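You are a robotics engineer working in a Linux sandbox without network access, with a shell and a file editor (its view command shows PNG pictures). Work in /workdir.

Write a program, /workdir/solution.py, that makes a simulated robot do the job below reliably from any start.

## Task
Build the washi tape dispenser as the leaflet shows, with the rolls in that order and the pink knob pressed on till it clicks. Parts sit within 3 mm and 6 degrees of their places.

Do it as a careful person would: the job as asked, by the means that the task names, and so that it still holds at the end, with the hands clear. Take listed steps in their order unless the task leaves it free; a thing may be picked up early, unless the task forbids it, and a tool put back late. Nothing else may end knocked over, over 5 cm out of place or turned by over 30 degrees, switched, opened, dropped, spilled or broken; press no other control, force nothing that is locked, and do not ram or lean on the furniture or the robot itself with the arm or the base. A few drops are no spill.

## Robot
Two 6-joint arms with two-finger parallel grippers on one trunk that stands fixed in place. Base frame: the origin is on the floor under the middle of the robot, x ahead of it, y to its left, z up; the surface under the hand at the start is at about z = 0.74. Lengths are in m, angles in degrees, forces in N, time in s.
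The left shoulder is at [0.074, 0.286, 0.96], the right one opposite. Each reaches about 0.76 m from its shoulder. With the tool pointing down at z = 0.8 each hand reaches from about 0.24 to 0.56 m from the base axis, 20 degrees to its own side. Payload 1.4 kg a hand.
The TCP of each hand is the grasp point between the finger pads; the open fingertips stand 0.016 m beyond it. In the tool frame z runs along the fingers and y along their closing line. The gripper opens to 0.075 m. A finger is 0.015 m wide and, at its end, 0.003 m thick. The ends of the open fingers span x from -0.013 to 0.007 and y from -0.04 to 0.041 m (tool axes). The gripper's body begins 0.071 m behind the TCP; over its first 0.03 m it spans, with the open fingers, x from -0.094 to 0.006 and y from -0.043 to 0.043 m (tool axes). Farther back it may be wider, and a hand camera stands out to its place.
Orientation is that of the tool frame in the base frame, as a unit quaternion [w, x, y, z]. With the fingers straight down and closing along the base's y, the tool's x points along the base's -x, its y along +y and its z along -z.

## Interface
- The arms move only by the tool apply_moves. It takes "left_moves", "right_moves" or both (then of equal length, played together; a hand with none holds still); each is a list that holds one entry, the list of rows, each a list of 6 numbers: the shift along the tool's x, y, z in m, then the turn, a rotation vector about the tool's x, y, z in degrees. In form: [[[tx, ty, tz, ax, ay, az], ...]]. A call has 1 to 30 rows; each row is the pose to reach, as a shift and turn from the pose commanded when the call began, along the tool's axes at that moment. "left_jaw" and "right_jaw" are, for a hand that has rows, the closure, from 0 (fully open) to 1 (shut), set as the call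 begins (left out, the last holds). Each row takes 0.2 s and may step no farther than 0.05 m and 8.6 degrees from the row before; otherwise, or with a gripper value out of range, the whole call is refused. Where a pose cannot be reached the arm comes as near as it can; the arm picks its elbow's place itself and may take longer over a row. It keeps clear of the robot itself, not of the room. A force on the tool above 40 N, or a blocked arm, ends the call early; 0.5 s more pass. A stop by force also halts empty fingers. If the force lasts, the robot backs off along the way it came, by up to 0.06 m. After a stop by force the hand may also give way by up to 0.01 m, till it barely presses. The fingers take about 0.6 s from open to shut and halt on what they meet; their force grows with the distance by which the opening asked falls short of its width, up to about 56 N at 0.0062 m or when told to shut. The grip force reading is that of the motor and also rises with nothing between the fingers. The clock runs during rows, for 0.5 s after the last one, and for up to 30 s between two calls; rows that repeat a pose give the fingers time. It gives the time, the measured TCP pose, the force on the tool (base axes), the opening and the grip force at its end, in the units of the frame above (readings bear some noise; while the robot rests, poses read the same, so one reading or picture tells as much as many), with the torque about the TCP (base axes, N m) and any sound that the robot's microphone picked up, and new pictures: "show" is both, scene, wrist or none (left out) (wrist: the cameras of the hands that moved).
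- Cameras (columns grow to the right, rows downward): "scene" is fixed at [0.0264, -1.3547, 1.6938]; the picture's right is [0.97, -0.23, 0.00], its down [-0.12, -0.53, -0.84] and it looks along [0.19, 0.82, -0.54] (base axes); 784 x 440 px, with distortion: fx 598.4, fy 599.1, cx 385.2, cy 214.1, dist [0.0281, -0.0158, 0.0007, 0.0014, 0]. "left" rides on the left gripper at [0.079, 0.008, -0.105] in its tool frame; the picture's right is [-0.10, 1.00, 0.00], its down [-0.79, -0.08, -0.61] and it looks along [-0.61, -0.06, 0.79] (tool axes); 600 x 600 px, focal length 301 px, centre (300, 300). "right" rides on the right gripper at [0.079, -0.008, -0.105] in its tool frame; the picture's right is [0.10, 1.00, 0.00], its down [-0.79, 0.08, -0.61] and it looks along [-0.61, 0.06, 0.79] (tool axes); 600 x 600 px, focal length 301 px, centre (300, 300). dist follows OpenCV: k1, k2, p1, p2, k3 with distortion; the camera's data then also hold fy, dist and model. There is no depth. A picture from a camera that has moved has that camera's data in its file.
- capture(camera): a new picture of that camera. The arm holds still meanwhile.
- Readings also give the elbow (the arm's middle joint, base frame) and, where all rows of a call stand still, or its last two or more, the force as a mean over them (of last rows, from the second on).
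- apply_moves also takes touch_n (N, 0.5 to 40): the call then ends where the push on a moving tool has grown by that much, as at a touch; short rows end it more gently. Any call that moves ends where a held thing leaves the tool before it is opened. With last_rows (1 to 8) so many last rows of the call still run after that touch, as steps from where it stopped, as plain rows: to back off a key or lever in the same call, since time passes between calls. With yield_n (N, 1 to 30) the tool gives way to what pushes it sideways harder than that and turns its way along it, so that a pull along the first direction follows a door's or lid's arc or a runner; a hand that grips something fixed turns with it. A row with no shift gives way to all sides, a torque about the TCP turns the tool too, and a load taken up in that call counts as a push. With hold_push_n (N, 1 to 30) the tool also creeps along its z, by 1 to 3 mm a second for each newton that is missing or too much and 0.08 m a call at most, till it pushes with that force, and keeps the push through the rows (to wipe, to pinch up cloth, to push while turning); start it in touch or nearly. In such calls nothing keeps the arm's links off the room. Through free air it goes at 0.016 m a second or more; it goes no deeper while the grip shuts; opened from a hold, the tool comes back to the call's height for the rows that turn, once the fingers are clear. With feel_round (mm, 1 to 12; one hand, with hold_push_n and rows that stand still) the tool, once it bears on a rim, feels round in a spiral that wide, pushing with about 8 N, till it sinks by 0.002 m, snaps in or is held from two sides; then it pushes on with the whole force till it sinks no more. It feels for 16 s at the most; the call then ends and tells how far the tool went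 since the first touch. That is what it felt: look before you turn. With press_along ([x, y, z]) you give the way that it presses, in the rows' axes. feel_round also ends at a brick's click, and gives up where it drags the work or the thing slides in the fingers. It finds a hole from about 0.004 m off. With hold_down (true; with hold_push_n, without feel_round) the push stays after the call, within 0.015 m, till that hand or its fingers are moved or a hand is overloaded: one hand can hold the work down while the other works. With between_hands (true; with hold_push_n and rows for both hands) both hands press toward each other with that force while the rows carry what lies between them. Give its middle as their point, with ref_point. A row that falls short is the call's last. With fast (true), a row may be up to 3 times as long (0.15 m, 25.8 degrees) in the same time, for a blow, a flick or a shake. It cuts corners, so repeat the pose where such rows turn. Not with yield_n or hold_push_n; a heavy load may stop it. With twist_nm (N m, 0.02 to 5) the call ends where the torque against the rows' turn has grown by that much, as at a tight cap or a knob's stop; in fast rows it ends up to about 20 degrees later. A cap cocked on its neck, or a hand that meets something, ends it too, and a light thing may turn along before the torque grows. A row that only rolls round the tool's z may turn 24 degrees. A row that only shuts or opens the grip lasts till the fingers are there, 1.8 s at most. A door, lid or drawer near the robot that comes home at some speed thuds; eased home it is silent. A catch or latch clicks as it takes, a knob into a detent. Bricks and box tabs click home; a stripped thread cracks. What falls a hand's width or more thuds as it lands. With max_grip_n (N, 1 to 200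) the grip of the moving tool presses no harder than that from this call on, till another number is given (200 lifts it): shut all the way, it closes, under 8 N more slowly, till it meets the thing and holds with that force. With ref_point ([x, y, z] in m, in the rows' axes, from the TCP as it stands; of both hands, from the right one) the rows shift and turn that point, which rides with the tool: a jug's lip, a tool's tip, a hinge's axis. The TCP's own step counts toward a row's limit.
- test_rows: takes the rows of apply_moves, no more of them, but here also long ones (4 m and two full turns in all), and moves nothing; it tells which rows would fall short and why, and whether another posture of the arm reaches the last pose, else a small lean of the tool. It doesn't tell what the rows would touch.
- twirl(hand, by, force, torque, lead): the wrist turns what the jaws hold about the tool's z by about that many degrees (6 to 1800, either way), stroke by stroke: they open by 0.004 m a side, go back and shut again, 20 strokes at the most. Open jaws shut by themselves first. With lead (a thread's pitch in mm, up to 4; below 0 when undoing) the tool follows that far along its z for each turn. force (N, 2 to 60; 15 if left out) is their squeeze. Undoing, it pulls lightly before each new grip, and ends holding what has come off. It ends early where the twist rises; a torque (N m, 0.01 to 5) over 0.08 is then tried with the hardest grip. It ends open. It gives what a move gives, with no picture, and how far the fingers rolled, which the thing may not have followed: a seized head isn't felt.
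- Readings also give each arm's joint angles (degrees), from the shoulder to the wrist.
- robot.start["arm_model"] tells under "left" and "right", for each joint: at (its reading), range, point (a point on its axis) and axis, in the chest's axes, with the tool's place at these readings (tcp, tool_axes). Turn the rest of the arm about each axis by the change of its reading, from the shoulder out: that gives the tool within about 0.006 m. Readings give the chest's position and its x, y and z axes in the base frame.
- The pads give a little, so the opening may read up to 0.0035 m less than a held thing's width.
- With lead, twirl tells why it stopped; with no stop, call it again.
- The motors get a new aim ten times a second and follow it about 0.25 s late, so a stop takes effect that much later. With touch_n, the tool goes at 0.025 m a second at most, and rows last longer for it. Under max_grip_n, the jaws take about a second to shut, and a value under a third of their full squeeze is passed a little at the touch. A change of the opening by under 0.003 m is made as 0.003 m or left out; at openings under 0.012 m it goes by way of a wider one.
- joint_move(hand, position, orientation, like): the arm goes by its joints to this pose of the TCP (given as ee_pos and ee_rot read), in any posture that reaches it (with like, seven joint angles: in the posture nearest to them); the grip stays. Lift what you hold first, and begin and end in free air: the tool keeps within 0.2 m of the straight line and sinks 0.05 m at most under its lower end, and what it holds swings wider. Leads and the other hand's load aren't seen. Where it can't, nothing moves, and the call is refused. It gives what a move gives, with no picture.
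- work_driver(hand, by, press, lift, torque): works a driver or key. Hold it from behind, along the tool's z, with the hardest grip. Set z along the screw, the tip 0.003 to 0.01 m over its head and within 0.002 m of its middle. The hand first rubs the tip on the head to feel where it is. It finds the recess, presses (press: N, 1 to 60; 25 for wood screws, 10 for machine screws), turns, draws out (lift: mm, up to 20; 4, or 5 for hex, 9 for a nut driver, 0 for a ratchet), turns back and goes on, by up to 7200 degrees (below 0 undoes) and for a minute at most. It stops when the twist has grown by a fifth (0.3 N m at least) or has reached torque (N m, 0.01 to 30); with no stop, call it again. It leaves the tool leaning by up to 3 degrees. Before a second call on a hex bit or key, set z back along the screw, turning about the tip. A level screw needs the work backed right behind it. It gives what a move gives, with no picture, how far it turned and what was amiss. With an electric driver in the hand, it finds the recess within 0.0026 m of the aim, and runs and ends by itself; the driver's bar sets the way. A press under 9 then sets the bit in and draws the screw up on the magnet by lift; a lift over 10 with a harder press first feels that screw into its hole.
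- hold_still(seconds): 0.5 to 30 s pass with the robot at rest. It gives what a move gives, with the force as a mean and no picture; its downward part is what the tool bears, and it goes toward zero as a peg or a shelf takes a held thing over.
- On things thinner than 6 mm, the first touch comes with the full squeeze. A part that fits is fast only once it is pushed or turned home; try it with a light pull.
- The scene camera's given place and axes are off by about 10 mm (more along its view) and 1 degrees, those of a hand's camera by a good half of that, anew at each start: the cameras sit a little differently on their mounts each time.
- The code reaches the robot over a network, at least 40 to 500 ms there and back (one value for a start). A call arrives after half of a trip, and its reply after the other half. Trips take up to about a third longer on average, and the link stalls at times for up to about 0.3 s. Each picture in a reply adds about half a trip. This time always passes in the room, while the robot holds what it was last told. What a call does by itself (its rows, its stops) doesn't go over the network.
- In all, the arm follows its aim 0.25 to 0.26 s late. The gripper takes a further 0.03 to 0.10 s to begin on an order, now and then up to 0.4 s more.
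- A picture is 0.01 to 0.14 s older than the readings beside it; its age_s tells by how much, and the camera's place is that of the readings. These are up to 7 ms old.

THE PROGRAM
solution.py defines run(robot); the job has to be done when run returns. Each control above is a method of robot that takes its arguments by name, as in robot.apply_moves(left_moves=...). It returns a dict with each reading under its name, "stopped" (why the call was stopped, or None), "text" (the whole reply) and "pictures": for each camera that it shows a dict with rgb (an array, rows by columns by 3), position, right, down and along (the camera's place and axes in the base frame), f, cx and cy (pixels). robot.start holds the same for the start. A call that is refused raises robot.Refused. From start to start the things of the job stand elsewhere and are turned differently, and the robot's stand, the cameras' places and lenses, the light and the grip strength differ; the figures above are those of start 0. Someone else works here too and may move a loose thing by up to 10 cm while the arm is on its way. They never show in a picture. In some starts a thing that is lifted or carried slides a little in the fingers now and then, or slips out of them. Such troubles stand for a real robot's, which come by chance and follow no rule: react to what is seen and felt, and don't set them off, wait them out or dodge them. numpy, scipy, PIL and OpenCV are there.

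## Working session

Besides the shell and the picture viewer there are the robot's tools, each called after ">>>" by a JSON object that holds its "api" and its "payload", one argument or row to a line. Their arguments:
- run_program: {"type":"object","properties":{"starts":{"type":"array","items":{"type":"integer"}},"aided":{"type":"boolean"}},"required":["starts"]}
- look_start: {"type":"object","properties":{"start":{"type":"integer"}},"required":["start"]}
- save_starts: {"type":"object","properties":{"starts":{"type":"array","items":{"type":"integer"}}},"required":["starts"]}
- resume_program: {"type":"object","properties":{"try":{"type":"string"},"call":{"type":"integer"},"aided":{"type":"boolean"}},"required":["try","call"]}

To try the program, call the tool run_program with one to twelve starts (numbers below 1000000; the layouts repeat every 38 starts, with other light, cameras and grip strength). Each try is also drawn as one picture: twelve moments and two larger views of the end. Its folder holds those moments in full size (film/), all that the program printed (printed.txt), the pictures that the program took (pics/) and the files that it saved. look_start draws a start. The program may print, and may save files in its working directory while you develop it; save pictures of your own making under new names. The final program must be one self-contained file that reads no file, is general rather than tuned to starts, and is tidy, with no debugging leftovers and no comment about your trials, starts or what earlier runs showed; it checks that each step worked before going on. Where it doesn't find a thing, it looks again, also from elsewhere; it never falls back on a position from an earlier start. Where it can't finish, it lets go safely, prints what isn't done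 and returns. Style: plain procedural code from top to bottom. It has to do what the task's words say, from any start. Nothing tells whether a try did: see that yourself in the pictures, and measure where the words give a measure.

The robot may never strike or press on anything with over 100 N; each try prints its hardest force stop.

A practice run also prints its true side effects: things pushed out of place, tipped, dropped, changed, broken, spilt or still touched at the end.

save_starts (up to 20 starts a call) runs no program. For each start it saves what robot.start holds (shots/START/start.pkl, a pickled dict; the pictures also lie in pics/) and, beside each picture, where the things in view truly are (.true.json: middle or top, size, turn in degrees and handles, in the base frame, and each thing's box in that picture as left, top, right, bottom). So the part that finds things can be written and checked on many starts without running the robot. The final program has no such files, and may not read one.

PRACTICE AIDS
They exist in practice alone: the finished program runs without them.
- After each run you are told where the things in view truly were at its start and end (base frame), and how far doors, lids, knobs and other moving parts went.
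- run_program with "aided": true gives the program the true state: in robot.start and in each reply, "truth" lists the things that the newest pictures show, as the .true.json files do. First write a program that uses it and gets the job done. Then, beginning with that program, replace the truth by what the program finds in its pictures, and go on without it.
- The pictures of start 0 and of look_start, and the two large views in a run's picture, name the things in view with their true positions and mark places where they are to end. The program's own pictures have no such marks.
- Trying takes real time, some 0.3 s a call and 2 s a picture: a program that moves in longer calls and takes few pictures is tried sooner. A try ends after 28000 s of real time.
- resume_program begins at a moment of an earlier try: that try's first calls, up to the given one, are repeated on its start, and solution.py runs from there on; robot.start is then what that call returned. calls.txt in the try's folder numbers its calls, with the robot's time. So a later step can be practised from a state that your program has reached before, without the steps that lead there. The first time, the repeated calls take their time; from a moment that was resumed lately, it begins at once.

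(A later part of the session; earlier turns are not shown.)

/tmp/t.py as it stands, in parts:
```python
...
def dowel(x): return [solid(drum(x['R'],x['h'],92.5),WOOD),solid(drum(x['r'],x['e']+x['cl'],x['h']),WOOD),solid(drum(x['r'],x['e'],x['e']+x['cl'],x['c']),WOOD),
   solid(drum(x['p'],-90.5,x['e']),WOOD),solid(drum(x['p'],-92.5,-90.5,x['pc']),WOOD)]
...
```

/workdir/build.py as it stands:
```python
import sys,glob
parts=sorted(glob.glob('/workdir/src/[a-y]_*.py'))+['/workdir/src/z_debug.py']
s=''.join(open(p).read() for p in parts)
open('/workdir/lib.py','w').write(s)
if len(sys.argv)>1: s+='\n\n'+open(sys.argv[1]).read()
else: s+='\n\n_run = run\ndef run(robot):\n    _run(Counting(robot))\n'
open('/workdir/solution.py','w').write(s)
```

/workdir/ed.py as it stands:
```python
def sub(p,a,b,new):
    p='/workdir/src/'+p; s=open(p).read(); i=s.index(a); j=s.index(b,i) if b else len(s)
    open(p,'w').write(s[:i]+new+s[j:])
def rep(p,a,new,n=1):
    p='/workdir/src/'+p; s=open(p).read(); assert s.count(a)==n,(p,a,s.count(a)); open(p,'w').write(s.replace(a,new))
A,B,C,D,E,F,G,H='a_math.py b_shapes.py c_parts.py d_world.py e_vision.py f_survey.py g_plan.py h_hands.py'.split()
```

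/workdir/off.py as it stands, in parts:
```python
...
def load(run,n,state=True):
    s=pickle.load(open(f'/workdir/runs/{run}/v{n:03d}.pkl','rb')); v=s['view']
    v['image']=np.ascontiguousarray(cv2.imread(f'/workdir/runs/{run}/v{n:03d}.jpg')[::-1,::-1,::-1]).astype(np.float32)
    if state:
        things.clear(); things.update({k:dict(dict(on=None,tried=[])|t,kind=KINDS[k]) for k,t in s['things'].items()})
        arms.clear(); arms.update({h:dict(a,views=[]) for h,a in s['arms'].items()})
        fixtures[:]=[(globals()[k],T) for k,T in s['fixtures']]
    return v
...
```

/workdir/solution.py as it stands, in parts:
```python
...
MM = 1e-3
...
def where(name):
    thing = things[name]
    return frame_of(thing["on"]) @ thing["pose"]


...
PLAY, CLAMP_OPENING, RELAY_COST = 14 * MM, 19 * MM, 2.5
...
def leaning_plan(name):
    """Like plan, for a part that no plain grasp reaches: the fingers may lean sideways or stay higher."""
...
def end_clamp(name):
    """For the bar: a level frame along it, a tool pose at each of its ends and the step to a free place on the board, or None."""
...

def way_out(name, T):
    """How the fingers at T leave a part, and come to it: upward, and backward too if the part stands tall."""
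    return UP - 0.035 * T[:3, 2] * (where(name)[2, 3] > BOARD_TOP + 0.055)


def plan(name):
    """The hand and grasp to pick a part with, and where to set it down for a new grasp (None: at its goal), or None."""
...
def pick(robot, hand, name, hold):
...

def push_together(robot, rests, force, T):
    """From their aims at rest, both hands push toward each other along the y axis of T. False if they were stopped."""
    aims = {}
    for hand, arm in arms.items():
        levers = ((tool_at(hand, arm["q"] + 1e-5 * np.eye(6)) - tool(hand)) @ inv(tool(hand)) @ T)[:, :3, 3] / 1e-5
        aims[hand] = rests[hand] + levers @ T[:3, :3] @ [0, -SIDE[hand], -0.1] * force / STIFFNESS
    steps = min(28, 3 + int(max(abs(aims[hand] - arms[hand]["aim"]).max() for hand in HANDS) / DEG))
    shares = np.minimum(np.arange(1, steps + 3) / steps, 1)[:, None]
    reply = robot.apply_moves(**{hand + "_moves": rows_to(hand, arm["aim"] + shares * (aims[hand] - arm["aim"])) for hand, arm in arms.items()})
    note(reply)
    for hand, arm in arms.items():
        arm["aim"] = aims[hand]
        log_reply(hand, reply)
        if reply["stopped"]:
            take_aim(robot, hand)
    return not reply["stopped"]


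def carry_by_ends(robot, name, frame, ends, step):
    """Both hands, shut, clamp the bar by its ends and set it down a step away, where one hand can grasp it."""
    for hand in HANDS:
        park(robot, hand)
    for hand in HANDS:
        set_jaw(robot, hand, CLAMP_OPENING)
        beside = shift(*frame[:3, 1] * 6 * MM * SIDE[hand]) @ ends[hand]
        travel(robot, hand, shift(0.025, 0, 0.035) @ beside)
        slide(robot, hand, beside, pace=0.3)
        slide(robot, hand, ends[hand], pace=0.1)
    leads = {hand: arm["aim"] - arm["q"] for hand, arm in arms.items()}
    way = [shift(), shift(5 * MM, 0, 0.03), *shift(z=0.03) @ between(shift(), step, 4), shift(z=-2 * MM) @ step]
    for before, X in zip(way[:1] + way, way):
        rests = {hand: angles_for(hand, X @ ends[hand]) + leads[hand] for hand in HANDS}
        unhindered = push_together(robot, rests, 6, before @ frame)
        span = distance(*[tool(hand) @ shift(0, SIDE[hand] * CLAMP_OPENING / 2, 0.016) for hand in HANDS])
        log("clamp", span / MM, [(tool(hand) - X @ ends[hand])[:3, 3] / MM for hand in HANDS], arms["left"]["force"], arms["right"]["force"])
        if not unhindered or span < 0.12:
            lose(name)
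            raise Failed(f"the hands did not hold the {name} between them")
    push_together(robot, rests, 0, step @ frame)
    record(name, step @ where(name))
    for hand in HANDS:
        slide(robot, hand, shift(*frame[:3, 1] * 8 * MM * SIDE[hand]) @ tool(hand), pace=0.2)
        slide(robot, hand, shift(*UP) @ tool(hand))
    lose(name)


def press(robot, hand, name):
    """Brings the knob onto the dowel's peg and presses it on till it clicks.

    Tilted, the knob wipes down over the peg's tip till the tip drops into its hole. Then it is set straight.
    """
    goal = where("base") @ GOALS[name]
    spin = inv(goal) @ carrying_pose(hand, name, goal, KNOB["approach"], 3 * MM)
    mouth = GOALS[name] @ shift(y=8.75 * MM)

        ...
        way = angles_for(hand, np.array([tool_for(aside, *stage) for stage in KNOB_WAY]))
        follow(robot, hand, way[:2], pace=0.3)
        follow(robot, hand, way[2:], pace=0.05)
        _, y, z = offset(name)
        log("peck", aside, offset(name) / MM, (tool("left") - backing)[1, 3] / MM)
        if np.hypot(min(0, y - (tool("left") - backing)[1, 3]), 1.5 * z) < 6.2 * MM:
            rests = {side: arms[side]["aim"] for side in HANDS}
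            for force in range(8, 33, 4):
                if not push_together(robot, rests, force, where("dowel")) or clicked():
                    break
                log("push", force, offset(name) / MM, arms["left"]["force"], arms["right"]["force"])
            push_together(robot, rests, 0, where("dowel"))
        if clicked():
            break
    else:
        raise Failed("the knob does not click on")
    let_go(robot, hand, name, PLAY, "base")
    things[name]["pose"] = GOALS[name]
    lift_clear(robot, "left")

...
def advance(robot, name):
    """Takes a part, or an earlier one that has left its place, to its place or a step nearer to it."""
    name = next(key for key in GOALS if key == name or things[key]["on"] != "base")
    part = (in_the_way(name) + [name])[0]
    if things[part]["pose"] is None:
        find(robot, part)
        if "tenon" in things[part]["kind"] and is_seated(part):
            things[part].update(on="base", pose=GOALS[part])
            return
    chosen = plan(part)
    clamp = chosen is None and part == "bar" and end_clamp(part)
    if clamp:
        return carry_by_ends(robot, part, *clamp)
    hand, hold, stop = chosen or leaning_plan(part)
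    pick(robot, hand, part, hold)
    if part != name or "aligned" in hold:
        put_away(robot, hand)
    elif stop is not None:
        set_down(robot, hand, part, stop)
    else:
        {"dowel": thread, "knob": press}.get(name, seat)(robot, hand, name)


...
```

```bash
cd /workdir; cat src/d_world.py src/z_debug.py
```

```text
# ---------------------------------------------------------------- what is known of the room

things = {}    # name: its kind, what it is on (a hand, the base or None for the table) and its pose there
fixtures = []  # (solids, pose) of all that stays where it is
sounds = []    # what the microphone has picked up


def tool_at(hand, q):
    """Where the tool truly is at the joint angles q."""
    arm = arms[hand]
    return arm["true_foot"] @ links(q + arm["offsets"])[3]


def angles_for(hand, T):
    arm = arms[hand]
    return angles(inv(arm["true_foot"]) @ T) - arm["offsets"]


def tool(hand):
    return tool_at(hand, arms[hand]["q"])


def leeway(hand, q):
    """Degrees to the nearest joint limit; below zero where the pose is out of reach."""
    stretched = q[..., 2] + arms[hand]["offsets"][2] - LOW[2]
    return np.minimum(np.minimum(q - LOW, HIGH - q).min(-1), stretched) / DEG


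def frame_of(holder):
    return np.eye(4) if holder is None else things["base"]["pose"] if holder == "base" else tool(holder)


def where(name):
    thing = things[name]
    return frame_of(thing["on"]) @ thing["pose"]


def record(name, T, on=None):
    things[name].update(on=on, pose=inv(frame_of(on)) @ T)


def held_by(hand):
    return next((name for name, thing in things.items() if thing["on"] == hand), None)


def lose(name):
    things[name].update(last=where(name), on=None, pose=None)


def arm_scene(hand, q, width):
    arm = arms[hand]
    elbow, forearm, wrist, T = [arm["true_foot"] @ link for link in links(q + arm["offsets"])]
    return hand_scene(T, width) + [(WRIST, wrist), (ARM_LINK, forearm), (ARM_LINK, elbow)]


def room(*without):
    """The scene without the arms and without the named things."""
    return fixtures + [(thing["kind"]["solids"], where(name)) for name, thing in things.items()
                       if name not in without and thing["pose"] is not None]


def obstacles(hand, *without):
    """All that this arm has to keep clear of."""
    other = arms[OTHER[hand]]
    return room(*without, held_by(hand)) + arm_scene(OTHER[hand], other["q"], other["width"])


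def clearance(points, scene, enough=0.04):
    """How near each set of points (..., n, 3) comes to the scene."""
    flat = points.reshape(-1, 3)
    gap = np.full(len(flat), enough)
    low, high = flat.min(0), flat.max(0)
    for solids, T in scene:
        for body in solids:
            corners = carry(T, body["corners"])
            a, b = corners.min(0) - enough, corners.max(0) + enough
            if (a < high).all() and (b > low).all():
                i = np.flatnonzero(((flat > a) & (flat < b)).all(1))
                gap[i] = np.minimum(gap[i], outside(body, (flat[i] - T[:3, 3]) @ T[:3, :3]))
    return gap.reshape(points.shape[:-1])


def hand_clearance(tools, width, scene):
    """The hand's least gap to the scene, less an allowance that grows with the distance from the fingertips."""
    points = hand_skin(width)
    allowance = 0.06 * np.hypot(points[:, 0], points[:, 2] - 0.016)
    return (clearance(carry(tools, points), scene) - allowance).min(-1)


def arm_clearance(hand, q, width, scene, load=None):
    """The same for the whole arm at the joint angles q, with the points of what it holds."""
    arm = arms[hand]
    _, forearm, wrist, tools = [arm["true_foot"] @ link for link in links(q + arm["offsets"])]
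    points = np.concatenate([carry(wrist, WRIST_SKIN), carry(forearm, LINK_SKIN)], -2)
    gap = np.minimum(hand_clearance(tools, width, scene), clearance(points, scene).min(-1) - 0.01)
    return gap if load is None else np.minimum(gap, clearance(carry(tools, load), scene).min(-1))


def load_of(hand):
    held = things.get(held_by(hand))
    return held and carry(held["pose"], held["kind"]["skin"])


# ---------------------------------------------------------------- moving

FRICTION = np.array([0.29, 0.40, 0.25, 0.28, 0.22, 0.22]) * DEG  # by so much a joint trails its aim
STIFFNESS = np.array([75, 75, 75, 14, 12, 10])  # N m per radian
BACKLASH = np.array([0.12, 0, 0, 0, 0, 0]) * DEG


class Failed(Exception):
    """A step did not work."""


def read_pose(reply, hand):
    w, x, y, z = reply[hand + "_ee_rot"]
    T = shift(*reply[hand + "_ee_pos"])
    T[:3, :3] = Rotation.from_quat([x, y, z, w]).as_matrix()
    return T


def read_camera(picture):
    T = shift(*picture["position"])
    T[:3, :3] = Rotation.from_matrix(np.c_[picture["right"], picture["down"], picture["along"]]).as_matrix()
    return T


def note(reply):
    """Takes in the readings of a reply. A picture's data give the tool's turn with more digits."""
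    sounds.append(str(reply.get("heard", "")))
    for hand, arm in arms.items():
        T = read_pose(reply, hand)
        if hand in reply["pictures"]:
            T[:3, :3] = read_camera(reply["pictures"][hand])[:3, :3] @ arm["given_mount"][:3, :3].T
        arm["motors"] = angles(inv(arm["foot"]) @ T)
        arm["q"] = np.clip(arm["q"], arm["motors"] - BACKLASH, arm["motors"] + BACKLASH)
        arm["width"] = reply[hand + "_gripper_width"]
        arm["squeeze"] = reply[hand + "_grasp_force"]
        arm["force"] = np.array(reply[hand + "_contact_force"])


def take_aim(robot, hand):
    """Commands the arm to be where it is, so that the commanded pose is known."""
    arm = arms[hand]
    T = arm["foot"] @ links(arm["motors"])[3]
    x, y, z, w = Rotation.from_matrix(T[:3, :3]).as_quat().tolist()
    arm["aim"] = arm["motors"]
    try:
        note(robot.joint_move(hand=hand, position=T[:3, 3].tolist(), orientation=[w, x, y, z]))
    except robot.Refused:
        pass


def rows_to(hand, aims):
    """The rows that take the arm's aim to these joint angles."""
    return [(unpose(inv(links(arms[hand]["aim"])[3]) @ links(aims)[3]) / ([1] * 3 + [DEG] * 3)).tolist()]


def send(robot, hand, aims, pace=1.0, rest=1, **options):
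    """Sends the arm's aim through these joint angles. Returns the last reply."""
    arm = arms[hand]
    pace = min(pace, 0.4) if held_by(hand) else pace
    stride, swing = 0.046 * pace, 8 * DEG * min(1, 2 * pace)
    way = [arm["aim"]]
    for aim in aims:
        for n in range(1, 200):
            steps = np.linspace(way[-1], aim, n + 1)
            poses = links(steps)[3]
            moves = unpose(inv(poses[:-1]) @ poses[1:]) / ([stride] * 3 + [swing] * 3)
            if max(np.linalg.norm(moves.reshape(-1, 3), axis=1).max(), abs(aim - way[-1]).max() / n / swing) <= 1:
                break
        way += list(steps[1:])
    way = np.array(way[1:] + way[-1:] * rest)
    for first in range(0, len(way), 30):
        part = way[first:first + 30]
        reply = robot.apply_moves(**{hand + "_moves": rows_to(hand, part)}, **options)
        arm["aim"] = part[-1]
        note(reply)
        log_reply(hand, reply)
        if reply["stopped"]:
            arm["aim"] = arm["motors"]
        if "out of reach" in reply["text"]:
            take_aim(robot, hand)
            raise Failed("out of reach")
        name = held_by(hand)
        if name and (arm["width"] < things[name]["width"] - 5 * MM or "left the tool" in str(reply["stopped"])):
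            lose(name)
            raise Failed(f"the {name} slipped out of the fingers")
        if reply["stopped"]:
            break
    return reply


def follow(robot, hand, path, **options):
    """Moves the joints along a path, aiming ahead by what their friction holds back."""
    arm = arms[hand]
    q, lead, aims = arm["q"], np.clip(arm["aim"] - arm["q"], -2 * FRICTION, 2 * FRICTION), []
    for target in path:
        way = np.sign(target - q) * (abs(target - q) > 0.03 * DEG)
        sticking = np.maximum(way * lead - FRICTION, 0) * np.exp(-abs(target - q) / (0.7 * DEG))
        lead = np.where(way == 0, lead, way * (FRICTION + sticking))
        aims.append(target + lead)
        q = target
    return send(robot, hand, aims, **options)


def slide(robot, hand, T, **options):
    """Moves the tool in a straight line."""
    start = tool(hand)
    x = unpose(inv(start) @ T)
    path = angles_for(hand, between(start, T, int(np.linalg.norm(x[:3]) / 0.02 + np.linalg.norm(x[3:]) / 0.1) + 1))
    if leeway(hand, path).min() < min(-3, leeway(hand, arms[hand]["q"]) - 1):
        raise Failed("out of reach")
    return follow(robot, hand, path, **options)


def settle(robot, hand, T, within=0.7 * MM, tries=4):
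    """Nudges the tool till the readings show it at T."""
    for _ in range(tries):
        if np.linalg.norm((tool(hand) - T)[:3, 3]) < within:
            return
        slide(robot, hand, T)


def set_jaw(robot, hand, width, force=None):
    """Opens the fingers to a width; with a force, shuts them on what is between them."""
    options = {hand + "_jaw": float(np.clip(1 - width / FULL_OPENING, 0, 1)), "max_grip_n": force or 200}
    return send(robot, hand, [arms[hand]["aim"]], rest=5 if force else 1, **options)


def route(hand, goal):
    """Joint angles to pass through on a clear way to the joint angles goal."""
    arm = arms[hand]
    start, scene, load = arm["q"], obstacles(hand), load_of(hand)
    ends = np.array([start, goal])
    end_gaps = arm_clearance(hand, ends, arm["width"], scene, load)
    tools = tool_at(hand, ends)
    raised = [angles_for(hand, shift(z=up) @ tools) for up in (0.03, 0.07, 0.12)]
    backed = [angles_for(hand, tools @ shift(z=-back)) for back in (0.04, 0.09)]
    ways = [[]] + [[(q[0] + q[1]) / 2] for q in raised] + [list(q) for q in raised + backed]
    ways += [[a[0], b[1]] for a in raised + backed for b in raised + backed if a is not b]
    for tuck in (0.2, 0.5, 1):
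        ways += [[q[0], *q + tuck * (arm["park"] - q) * [0, 1, 1, 1, 0, 0], q[1]] for q in [ends] + raised + backed]
    best_gap, best = -1, None
    for way in ways:
        stops = np.array([start, *way, goal])
        if way and leeway(hand, stops[1:-1]).min() < 0:
            continue
        q = np.vstack([np.linspace(a, b, int(abs(b - a).max() / (2.5 * DEG)) + 3) for a, b in zip(stops, stops[1:])])
        away = np.linalg.norm(tool_at(hand, q)[:, None, :3, 3] - tools[:, :3, 3], axis=2)
        wanted = np.minimum(0.018, (end_gaps - MM + 0.15 * away).min(1))
        gap = (arm_clearance(hand, q, arm["width"], scene, load) - wanted).min()
        if gap > best_gap:
            best_gap, best = gap, stops[1:]
        if gap >= 0:
            break
    if best_gap < -0.008:
        raise Failed("no clear way")
    return best


def travel(robot, hand, T):
    """Takes the tool to T, clear of all that is known."""
    goal = angles_for(hand, T)
    if leeway(hand, goal) < -1:
        raise Failed("out of reach")
    reply = follow(robot, hand, np.repeat(route(hand, goal), 2, axis=0), rest=0)
    if not reply["stopped"] and abs(arms[hand]["motors"] - goal).max() > DEG:
        reply = send(robot, hand, [arms[hand]["aim"]])
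    if reply["stopped"]:
        raise Failed("stopped on the way: " + reply["stopped"])
    if np.linalg.norm((tool(hand) - T)[:3, 3]) > 0.01:
        take_aim(robot, hand)
        raise Failed("the arm fell short")


def come_down(robot, hand, T):
    """Takes the tool to T, the last part of the way straight down."""
    above = shift(z=[0.03, 0.02, 0.01, 0]) @ T
    travel(robot, hand, above[np.argmax(leeway(hand, angles_for(hand, above)) > 0)])
    slide(robot, hand, T)


def park(robot, hand):
    if abs(arms[hand]["q"] - arms[hand]["park"]).max() > 3 * DEG:
        travel(robot, hand, tool_at(hand, arms[hand]["park"]))


# DEBUG
import pickle, time, os
np.set_printoptions(precision=2, suppress=True, linewidth=200)
DBG = dict(n=0, f=None, t0=time.time(), clock=0, calls=0, truth={})
def log(*a):
    if DBG['f'] is None: DBG['f'] = open('log.txt', 'w', buffering=1)
    print(f"[{DBG['calls']} {DBG['clock']:.0f}s {time.time()-DBG['t0']:.0f}r]", *[round(float(x), 2) if isinstance(x, (float, np.floating)) else x for x in a], file=DBG['f'])
def log_reply(hand, reply):
    DBG['clock'] = reply['clock']
    extra = [l for l in reply['text'].split('\n') if not l.startswith(('left_', 'right_', 'chest', 'clock', 'left joints allow', 'right joints allow', 'stops so far'))]
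    if extra: log('TEXT', hand, extra)
    a = arms[hand]
    with open('moves.txt', 'a') as f: print(DBG['calls'], hand, *np.r_[a['motors'] / DEG, (a['aim'] - a['motors']) / DEG, a['force'], reply[hand + '_torque'], tool(hand)[:3, 3] / MM, a['width'] / MM, reply[hand + '_grasp_force']].round(2), file=f)
def log_view(view):
    view['n'] = DBG['n']; DBG['n'] += 1
    log('VIEW', view['n'], view['hand'])
    cv2.imwrite(f"v{view['n']:03d}.jpg", view['image'][::-1, ::-1, ::-1].clip(0, 255).astype(np.uint8), [1, 95])
    state = dict(view={k: v for k, v in view.items() if k != 'image'}, things={n: {k: v for k, v in t.items() if k != 'kind'} for n, t in things.items()},
                 arms={h: {k: v for k, v in a.items() if k != 'views'} for h, a in arms.items()}, fixtures=[([k for k, v in globals().items() if v is s][0], T) for s, T in fixtures], calls=DBG['calls'])
    pickle.dump(state, open(f"v{view['n']:03d}.pkl", 'wb'))
    return view
def log_fit(view, T, points, good):
    if 'n' not in view: return
    with open(f"v{view['n']:03d}.fit", 'ab') as f: pickle.dump((pixels(view, carry(inv(view['camera']) @ T, points)), good), f)
def dp(T): return unpose(T) / ([MM] * 3 + [DEG] * 3)
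def dump_state():
    pickle.dump(dict(things={n: {k: v for k, v in t.items() if k != 'kind'} for n, t in things.items()}, arms={h: {k: v for k, v in a.items() if k != 'views'} for h, a in arms.items()},
                fixtures=[([k for k, v in globals().items() if v is s][0], T) for s, T in fixtures]), open(f"state{DBG['calls']:03d}.pkl", 'wb'))
    log('STATE', DBG['calls'])
class Counting:
    def __init__(s, r): s.r = r; s.start = r.start; s.Refused = r.Refused
    def __getattr__(s, k):
        f = getattr(s.r, k)
        def g(*a, **b):
            DBG['calls'] += 1
            return f(*a, **b)
        return g
```

```bash
cd /workdir; diff src/g_plan.py src_before_clamp/g_plan.py | head -150; diff src/h_hands.py src_before_clamp/h_hands.py | grep '^>' | head -60; cat exp/bar.py; cat resume.py; cat off.py
```

```text
5c5
< PLAY, CLAMP_OPENING, RELAY_COST = 14 * MM, 19 * MM, 2.5
---
> PLAY, RELAY_COST = 14 * MM, 2.5
81,82c81,82
< def leaning_plan(name):
<     """Like plan, for a part that no plain grasp reaches: the fingers may lean sideways or stay higher."""
---
> def askew_grasps(name):
>     """Cost, hand and grasp for a part that no plain grasp reaches: the fingers may lean, stand skew or stay higher."""
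84c84
<     least, best = np.inf, None
---
>     found, least = [], np.inf
90,124c90,120
<         for lean, up, hand in product(leans, (0, 3 * MM, 6 * MM), HANDS) if len(plain) else ():
<             opening = hold["width"] + 0.012 * np.tan(lean * DEG) + 9 * MM
<             tools = np.concatenate([about(tips, shift(z=up) @ rx(side * lean)) @ plain for side in (1, -1)])
<             cost = reach_cost(hand, tools, UP) + lean / 10 + up / (3 * MM) + 1.5 * things[name]["tried"].count((hand, lean))
<             cost[hand_clearance(tools, opening, fixtures[:1]) < 0] = np.inf
<             able = np.argsort(cost)[:min(12, (cost < least).sum())]
<             if len(able):
<                 gap = arm_clearance(hand, angles_for(hand, tools[able]), opening, scene)
<                 cost = cost[able] + np.where(gap > -9 * MM, 2 * np.exp(-np.maximum(gap, -9 * MM) / (3 * MM)), np.inf)
<                 k = able[cost.argmin()]
<                 if cost.min() < least:
<                     least = cost.min()
<                     best = hand, dict(hold, tool=inv(T) @ tools[k], aligned=inv(T) @ shift(z=up) @ plain[k % len(plain)],
<                                       opening=opening, retreat=-0.035 * tools[k, :3, 2], key=lean), None
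<                     log("askew", name, hand, least, hold["width"] / MM, lean, up / MM, gap[cost.argmin()] / MM)
<     if best is None:
<         raise Failed(f"the {name} is out of reach")
<     return best
< 
< 
< def end_clamp(name):
<     """For the bar: a level frame along it, a tool pose at each of its ends and the step to a free place on the board, or None."""
<     T, scene = where(name), room(name)
<     frame, points = shift(*T[:3, 3]) @ turn(2, np.arctan(-T[0, 1] / T[1, 1])), carry(T, BAR["skin"])
<     steps = shift(*np.meshgrid(np.arange(0.28, 0.43, 0.01) - T[0, 3], np.arange(-0.15, 0.16, 0.03)), BOARD_TOP - points[:, 2].min()).reshape(-1, 4, 4)
<     there = carry(steps, points)
<     costs = np.where(on_board(there.reshape(-1, 3)).reshape(len(steps), -1).all(1), -200 * clearance(there, scene, 0.03).min(1), np.inf)
<     ends = {}
<     for hand, side in SIDE.items():
<         ends[hand] = frame @ shift(0, 0.072 * side, -MM) @ rx(-45 * side) @ ry(35) @ rz(-52 * side) @ DOWN @ shift(MM, -side * CLAMP_OPENING / 2, -0.016)
<         tools = np.concatenate([ends[hand][None], steps @ ends[hand]])
<         gap = arm_clearance(hand, angles_for(hand, tools), CLAMP_OPENING, scene)
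<         prices = reach_cost(hand, tools, UP) + np.where(gap > -5 * MM, 3 * np.exp(-gap / (5 * MM)), np.inf)
<         costs += prices[0] + prices[1:]
<     return (frame, ends, steps[costs.argmin()]) if np.isfinite(costs.min()) else None
---
>         skews = (0, 15, 25, 35, 45) if name == "bar" and abs(hold["tool"][1, 3]) < 0.02 else (0,)
>         for lean, skew in product(leans, skews) if len(plain) else ():
>             opening = hold["width"] / np.cos(skew * DEG) + 0.012 * np.tan(max(lean, skew) * DEG) + 9 * MM
>             twists = products(rz(np.unique([skew, -skew])), rx(np.unique([lean, -lean])))
>             for up, hand in product((0, 3 * MM, 6 * MM), HANDS):
>                 tools = np.concatenate([about(tips, shift(z=up) @ twist) @ plain for twist in twists])
>                 cost = reach_cost(hand, tools, UP) + (lean + skew) / 10 + up / (3 * MM) + 1.5 * things[name]["tried"].count((hand, lean + skew))
>                 cost[hand_clearance(tools, opening, fixtures[:1]) < -5 * MM] = np.inf
>                 able = np.argsort(cost)[:min(12, (cost < least + 8).sum())]
>                 if len(able):
>                     gap = arm_clearance(hand, angles_for(hand, tools[able]), opening, scene + [(what["solids"], T)] * (name == "bar"))
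>                     cost = cost[able] + np.where(gap > -9 * MM, 2 * np.exp(-np.maximum(gap, -9 * MM) / (3 * MM)), np.inf)
>                     least = min(least, cost.min())
>                     found += [(price, hand, dict(hold, tool=inv(T) @ tools[k], aligned=inv(T) @ shift(z=up) @ plain[k % len(plain)], opening=opening,
>                                                  retreat=-0.035 * tools[k, :3, 2], key=lean + skew, LAST=(hold["width"] / MM, lean, skew, up / MM, g / MM)))
>                               for price, k, g in sorted(zip(cost, able, gap))[:2] if price < np.inf]
>     return sorted(found, key=lambda item: item[0])
> 
> 
> def askew_plan(robot, name):
>     """Like plan, with the best of those grasps that the robot itself finds within its reach."""
>     for hand in HANDS:
>         park(robot, hand)
>     for price, hand, hold in askew_grasps(name)[:80]:
>         before, there = angles_for(hand, shift([0.03, -MM], 0, [0.07, 0]) @ where(name) @ hold["tool"])
>         way = np.vstack([np.linspace(arms[hand]["aim"], before, 6)[1:], there])
>         text = robot.test_rows(**{hand + "_moves": rows_to(hand, way)})["text"]
>         log("askew", name, hand, price, *hold["LAST"], text[:150])
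>         if "short by" not in text:
>             return hand, hold, None
>     raise Failed(f"the {name} is out of reach")
> def push_together(robot, rests, force):
>     """From their aims at rest, both hands push toward each other along the dowel's axis. False if they were stopped."""
>         point = inv(tool(hand)) @ where("dowel")
>         levers = ((tool_at(hand, arm["q"] + 1e-5 * np.eye(6)) - tool(hand)) @ point)[:, :3, 3] / 1e-5
>         aims[hand] = rests[hand] + levers @ where("base")[:3, :3] @ [0, -SIDE[hand], -0.1] * force / STIFFNESS
>                 if not push_together(robot, rests, force) or clicked():
>             push_together(robot, rests, 0)
>     hand, hold, stop = plan(part) or askew_plan(robot, part)
def run(robot):
    robot=restore(robot); things['base']['seen']=True
    for hand in HANDS: take_aim(robot,hand)
    try: install(robot,'bar')
    except Failed as why: log('GAVE UP',why)
    withdraw(robot)
# resume.py run statefile exp : builds solution.py with an embedded state
import sys,pickle,subprocess,base64
run,st,exp=sys.argv[1:4]
subprocess.run(['python3','build.py',exp])
s=pickle.load(open(f'runs/{run}/{st}.pkl','rb')); s.pop('view',None)
open('solution.py','a').write('''

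STATE=pickle.loads(__import__('base64').b64decode(%r))
def restore(robot):
    K={"base": BASE, "dowel": DOWEL, "left cheek": CHEEK, "right cheek": CHEEK, "bar": BAR, "knob": KNOB, **ROLLS}
    things.update({k:dict(dict(tried=[])|t,kind=K[k]) for k,t in STATE['things'].items()})
    arms.update({h:dict(a,views=[]) for h,a in STATE['arms'].items()})
    fixtures[:]=[(globals()[k],T) for k,T in STATE['fixtures']]
    return Counting(robot)
''' % base64.b64encode(pickle.dumps(s)))
print('calls',s.get('calls'))
import os,sys
exec(open('/workdir/lib.py').read())
FITS=[]
def log(*a):
    if VERB: print(*[round(float(x),2) if isinstance(x,(float,np.floating)) else x for x in a])
VERB=False
def log_fit(view,T,points,good): FITS.append((view,pixels(view,carry(inv(view['camera'])@T,points)),good))
KINDS={"base": BASE, "dowel": DOWEL, "left cheek": CHEEK, "right cheek": CHEEK, "bar": BAR, "knob": KNOB, **ROLLS}
def load(run,n,state=True):
    s=pickle.load(open(f'/workdir/runs/{run}/v{n:03d}.pkl','rb')); v=s['view']
    v['image']=np.ascontiguousarray(cv2.imread(f'/workdir/runs/{run}/v{n:03d}.jpg')[::-1,::-1,::-1]).astype(np.float32)
    if state:
        things.clear(); things.update({k:dict(dict(on=None,tried=[])|t,kind=KINDS[k]) for k,t in s['things'].items()})
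        arms.clear(); arms.update({h:dict(a,views=[]) for h,a in s['arms'].items()})
        fixtures[:]=[(globals()[k],T) for k,T in s['fixtures']]
    return v
def pic(view,sc=1,crop=None,fits=True,im=None):
    im=view['image'] if im is None else im
    im=(255*(im[::-1,::-1,::-1].clip(0,255)/255.)**0.75).astype(np.uint8); im=cv2.resize(im,None,fx=sc,fy=sc,interpolation=cv2.INTER_CUBIC if sc>1 else cv2.INTER_AREA)
    for v,uv,good in FITS if fits else []:
        if v is view:
            for u,g in zip(uv,good): cv2.circle(im,tuple(((599.5-u)*sc*16-8).astype(int).tolist()),12 if sc>1 else 6,(0,255,0) if g else (0,0,255),-1,cv2.LINE_AA,4)
    if crop: x0,y0,x1,y1=[int(c*sc) for c in crop]; im=im[y0:y1,x0:x1]
    return im
def sheet(ims,cols):
    H=max(i.shape[0] for i in ims); W=max(i.shape[1] for i in ims)
    ims=[cv2.copyMakeBorder(i,0,H-i.shape[0],0,W-i.shape[1],0) for i in ims]
    while len(ims)%cols: ims.append(0*ims[0])
    cv2.imwrite('/workdir/v/m.jpg',np.vstack([np.hstack(ims[i:i+cols]) for i in range(0,len(ims),cols)]),[1,90])

LAY=pickle.load(open('/workdir/layouts.pkl','rb'))
def layout(k):
    load('010_start0',19)
    for a in arms.values(): a.update(true_foot=a['foot'],offsets=np.zeros(6),q=a['park'],width=0.075)
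    L=LAY[k]; get=lambda n:[t for t in L if t['name']==n]
    d=get('dowel')[0]['centre']; B=shift(d[0]+.163,d[1],BOARD_TOP); del fixtures[2:]
    for t in things.values(): t.update(on=None,pose=None)
    place_base(B); fixtures[3:]=[(LEAFLET_ROOM,B@shift(0.16,0,-.006))]
    things['dowel']['pose']=B@shift(-.163,0,.021); fixtures.append((DOWEL_RESTS,where('dowel')))
    for h in HANDS: things[h+' cheek']['pose']=B@shift(-.136,.17*SIDE[h],.033); fixtures.append((CHEEK_HOLDER,where(h+' cheek')))
    def tilt(t): return ry(-t['tilt'])
    for n,t in zip(ROLLS,get('patterned roll')): things[n]['pose']=shift(*t['centre'])@tilt(t)@rx(-90)
    for t in get('end knob'): things['knob']['pose']=shift(*t['centre'][:2],t['centre'][2]+.001)@tilt(t)@rx(-90)
    for t in get('tear bar'): things['bar']['pose']=shift(*t['centre'][:2],t['centre'][2]-.002*(t['tilt']<10))@rz(t['yaw']+90)@ry(t['tilt'])
```

```bash
cd /workdir; ls shots | tr '\n' ' '; ls shots/6 shots/6/pics; python3 - <<'E'
import json,glob
for f in glob.glob('/workdir/shots/6/pics/*scene*.true.json'):
    d=json.load(open(f))
    for t in (d if isinstance(d,list) else d.get('things',d)):
        print(str(t)[:230])
E
```

```text
0 1 10 11 12 13 14 15 16 17 18 19 2 20 21 22 23 24 25 26 27 28 29 3 30 31 32 33 34 35 36 37 38 39 4 5 6 7 8 9 shots/6:
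pics
start.pkl

shots/6/pics:
000_left.json
000_left.png
000_left.true.json
000_right.json
000_right.png
000_right.true.json
000_scene.json
000_scene.png
000_scene.true.json
{'name': 'dispenser cheek', 'centre': [0.29, 0.15, 0.773], 'size': [0.01, 0.052, 0.053], 'yaw': -90.0, 'tilt': 0, 'foot_top_z': [0.747, 0.8], 'box': [315, 207, 329, 226]}
{'name': 'dispenser cheek', 'centre': [0.29, -0.19, 0.773], 'size': [0.01, 0.052, 0.053], 'yaw': -90.0, 'tilt': 0, 'foot_top_z': [0.747, 0.8], 'box': [460, 276, 478, 302]}
{'name': 'patterned roll', 'centre': [0.463, -0.35, 0.753], 'size': [0.045, 0.045, 0.015], 'yaw': -159.0, 'tilt': 0, 'foot_top_z': [0.746, 0.761]}
{'name': 'patterned roll', 'centre': [0.496, 0.136, 0.753], 'size': [0.045, 0.045, 0.015], 'yaw': -124.0, 'tilt': 0, 'foot_top_z': [0.746, 0.761], 'box': [374, 128, 386, 142]}
{'name': 'patterned roll', 'centre': [0.354, -0.262, 0.753], 'size': [0.045, 0.045, 0.015], 'yaw': -111.0, 'tilt': 0, 'foot_top_z': [0.746, 0.761], 'box': [500, 269, 524, 290]}
{'name': 'patterned roll', 'centre': [0.502, 0.322, 0.753], 'size': [0.045, 0.045, 0.015], 'yaw': -45.0, 'tilt': 0, 'foot_top_z': [0.746, 0.761], 'box': [295, 89, 315, 110]}
{'name': 'patterned roll', 'centre': [0.523, -0.154, 0.753], 'size': [0.045, 0.045, 0.015], 'yaw': -111.0, 'tilt': 0, 'foot_top_z': [0.746, 0.761], 'box': [488, 176, 510, 198]}
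{'name': 'patterned roll', 'centre': [0.241, 0.214, 0.753], 'size': [0.045, 0.045, 0.015], 'yaw': -170.0, 'tilt': 0, 'foot_top_z': [0.746, 0.761], 'box': [277, 210, 299, 232]}
{'name': 'dowel', 'centre': [0.263, -0.019, 0.767], 'size': [0.029, 0.029, 0.185], 'yaw': 0.0, 'tilt': 90, 'foot_top_z': [0.75, 0.784], 'box': [347, 235, 429, 285]}
{'name': 'tear bar', 'centre': [0.192, 0.006, 0.747], 'size': [0.13, 0.014, 0.033], 'yaw': -91.0, 'tilt': 90, 'foot_top_z': [0.74, 0.754], 'box': [332, 266, 393, 310]}
{'name': 'end knob', 'centre': [0.235, -0.181, 0.755], 'size': [0.029, 0.029, 0.018], 'yaw': -90.0, 'tilt': 0, 'foot_top_z': [0.746, 0.764], 'box': [444, 305, 459, 319]}
{'name': 'taping board', 'centre': [0.38, -0.02, 0.751], 'size': [0.8, 0.33, 0.023], 'yaw': -90.0, 'tilt': 0, 'foot_top_z': [0.74, 0.763], 'box': [241, 75, 570, 378]}
{'name': 'dispenser base', 'centre': [0.426, -0.02, 0.76], 'size': [0.184, 0.1, 0.028], 'yaw': -90.0, 'tilt': 0, 'foot_top_z': [0.746, 0.774], 'box': [392, 180, 472, 237]}
```

View /workdir/shots/6/pics/000_scene.png

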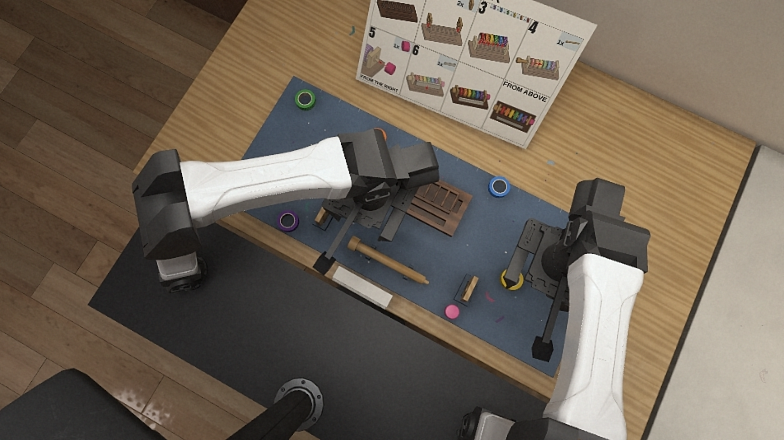

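View /workdir/shots/6/pics/000_left.png

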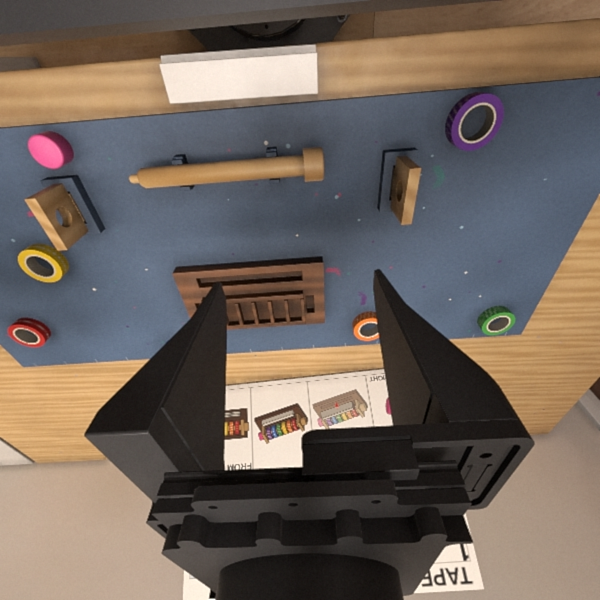

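```bash
cd /workdir; cp -r src src_with_clamp; python3 - <<'E'
exec(open('/workdir/ed.py').read())
rep(G,"PLAY, CLAMP_OPENING, RELAY_COST = 14 * MM, 19 * MM, 2.5","PLAY, RELAY_COST = 14 * MM, 2.5")
sub(G,"def end_clamp(","def way_out(","")
sub(H,"def carry_by_ends(","def press(","")
rep(H,'''def push_together(robot, rests, force, T):
    """From their aims at rest, both hands push toward each other along the y axis of T. False if they were stopped."""
    aims = {}''','''def push_together(robot, rests, force):
    """From their aims at rest, both hands push toward each other along the dowel. False if they were stopped."""
    aims, T = {}, where("dowel")''')
rep(H,'push_together(robot, rests, force, where("dowel"))','push_together(robot, rests, force)')
rep(H,'push_together(robot, rests, 0, where("dowel"))','push_together(robot, rests, 0)')
sub(H,"    chosen = plan(part)\n","    pick(robot, hand, part, hold)","    hand, hold, stop = plan(part) or leaning_plan(part)\n")
E
python3 build.py; python3 -c "import ast;ast.parse(open('solution.py').read())"; python3 -c "
for l in (22,24,25,27,28,30,31,34,36,37,0,29): print(l+38*5,end=' ')"
```

```text
212 214 215 217 218 220 221 224 226 227 190 219 
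```

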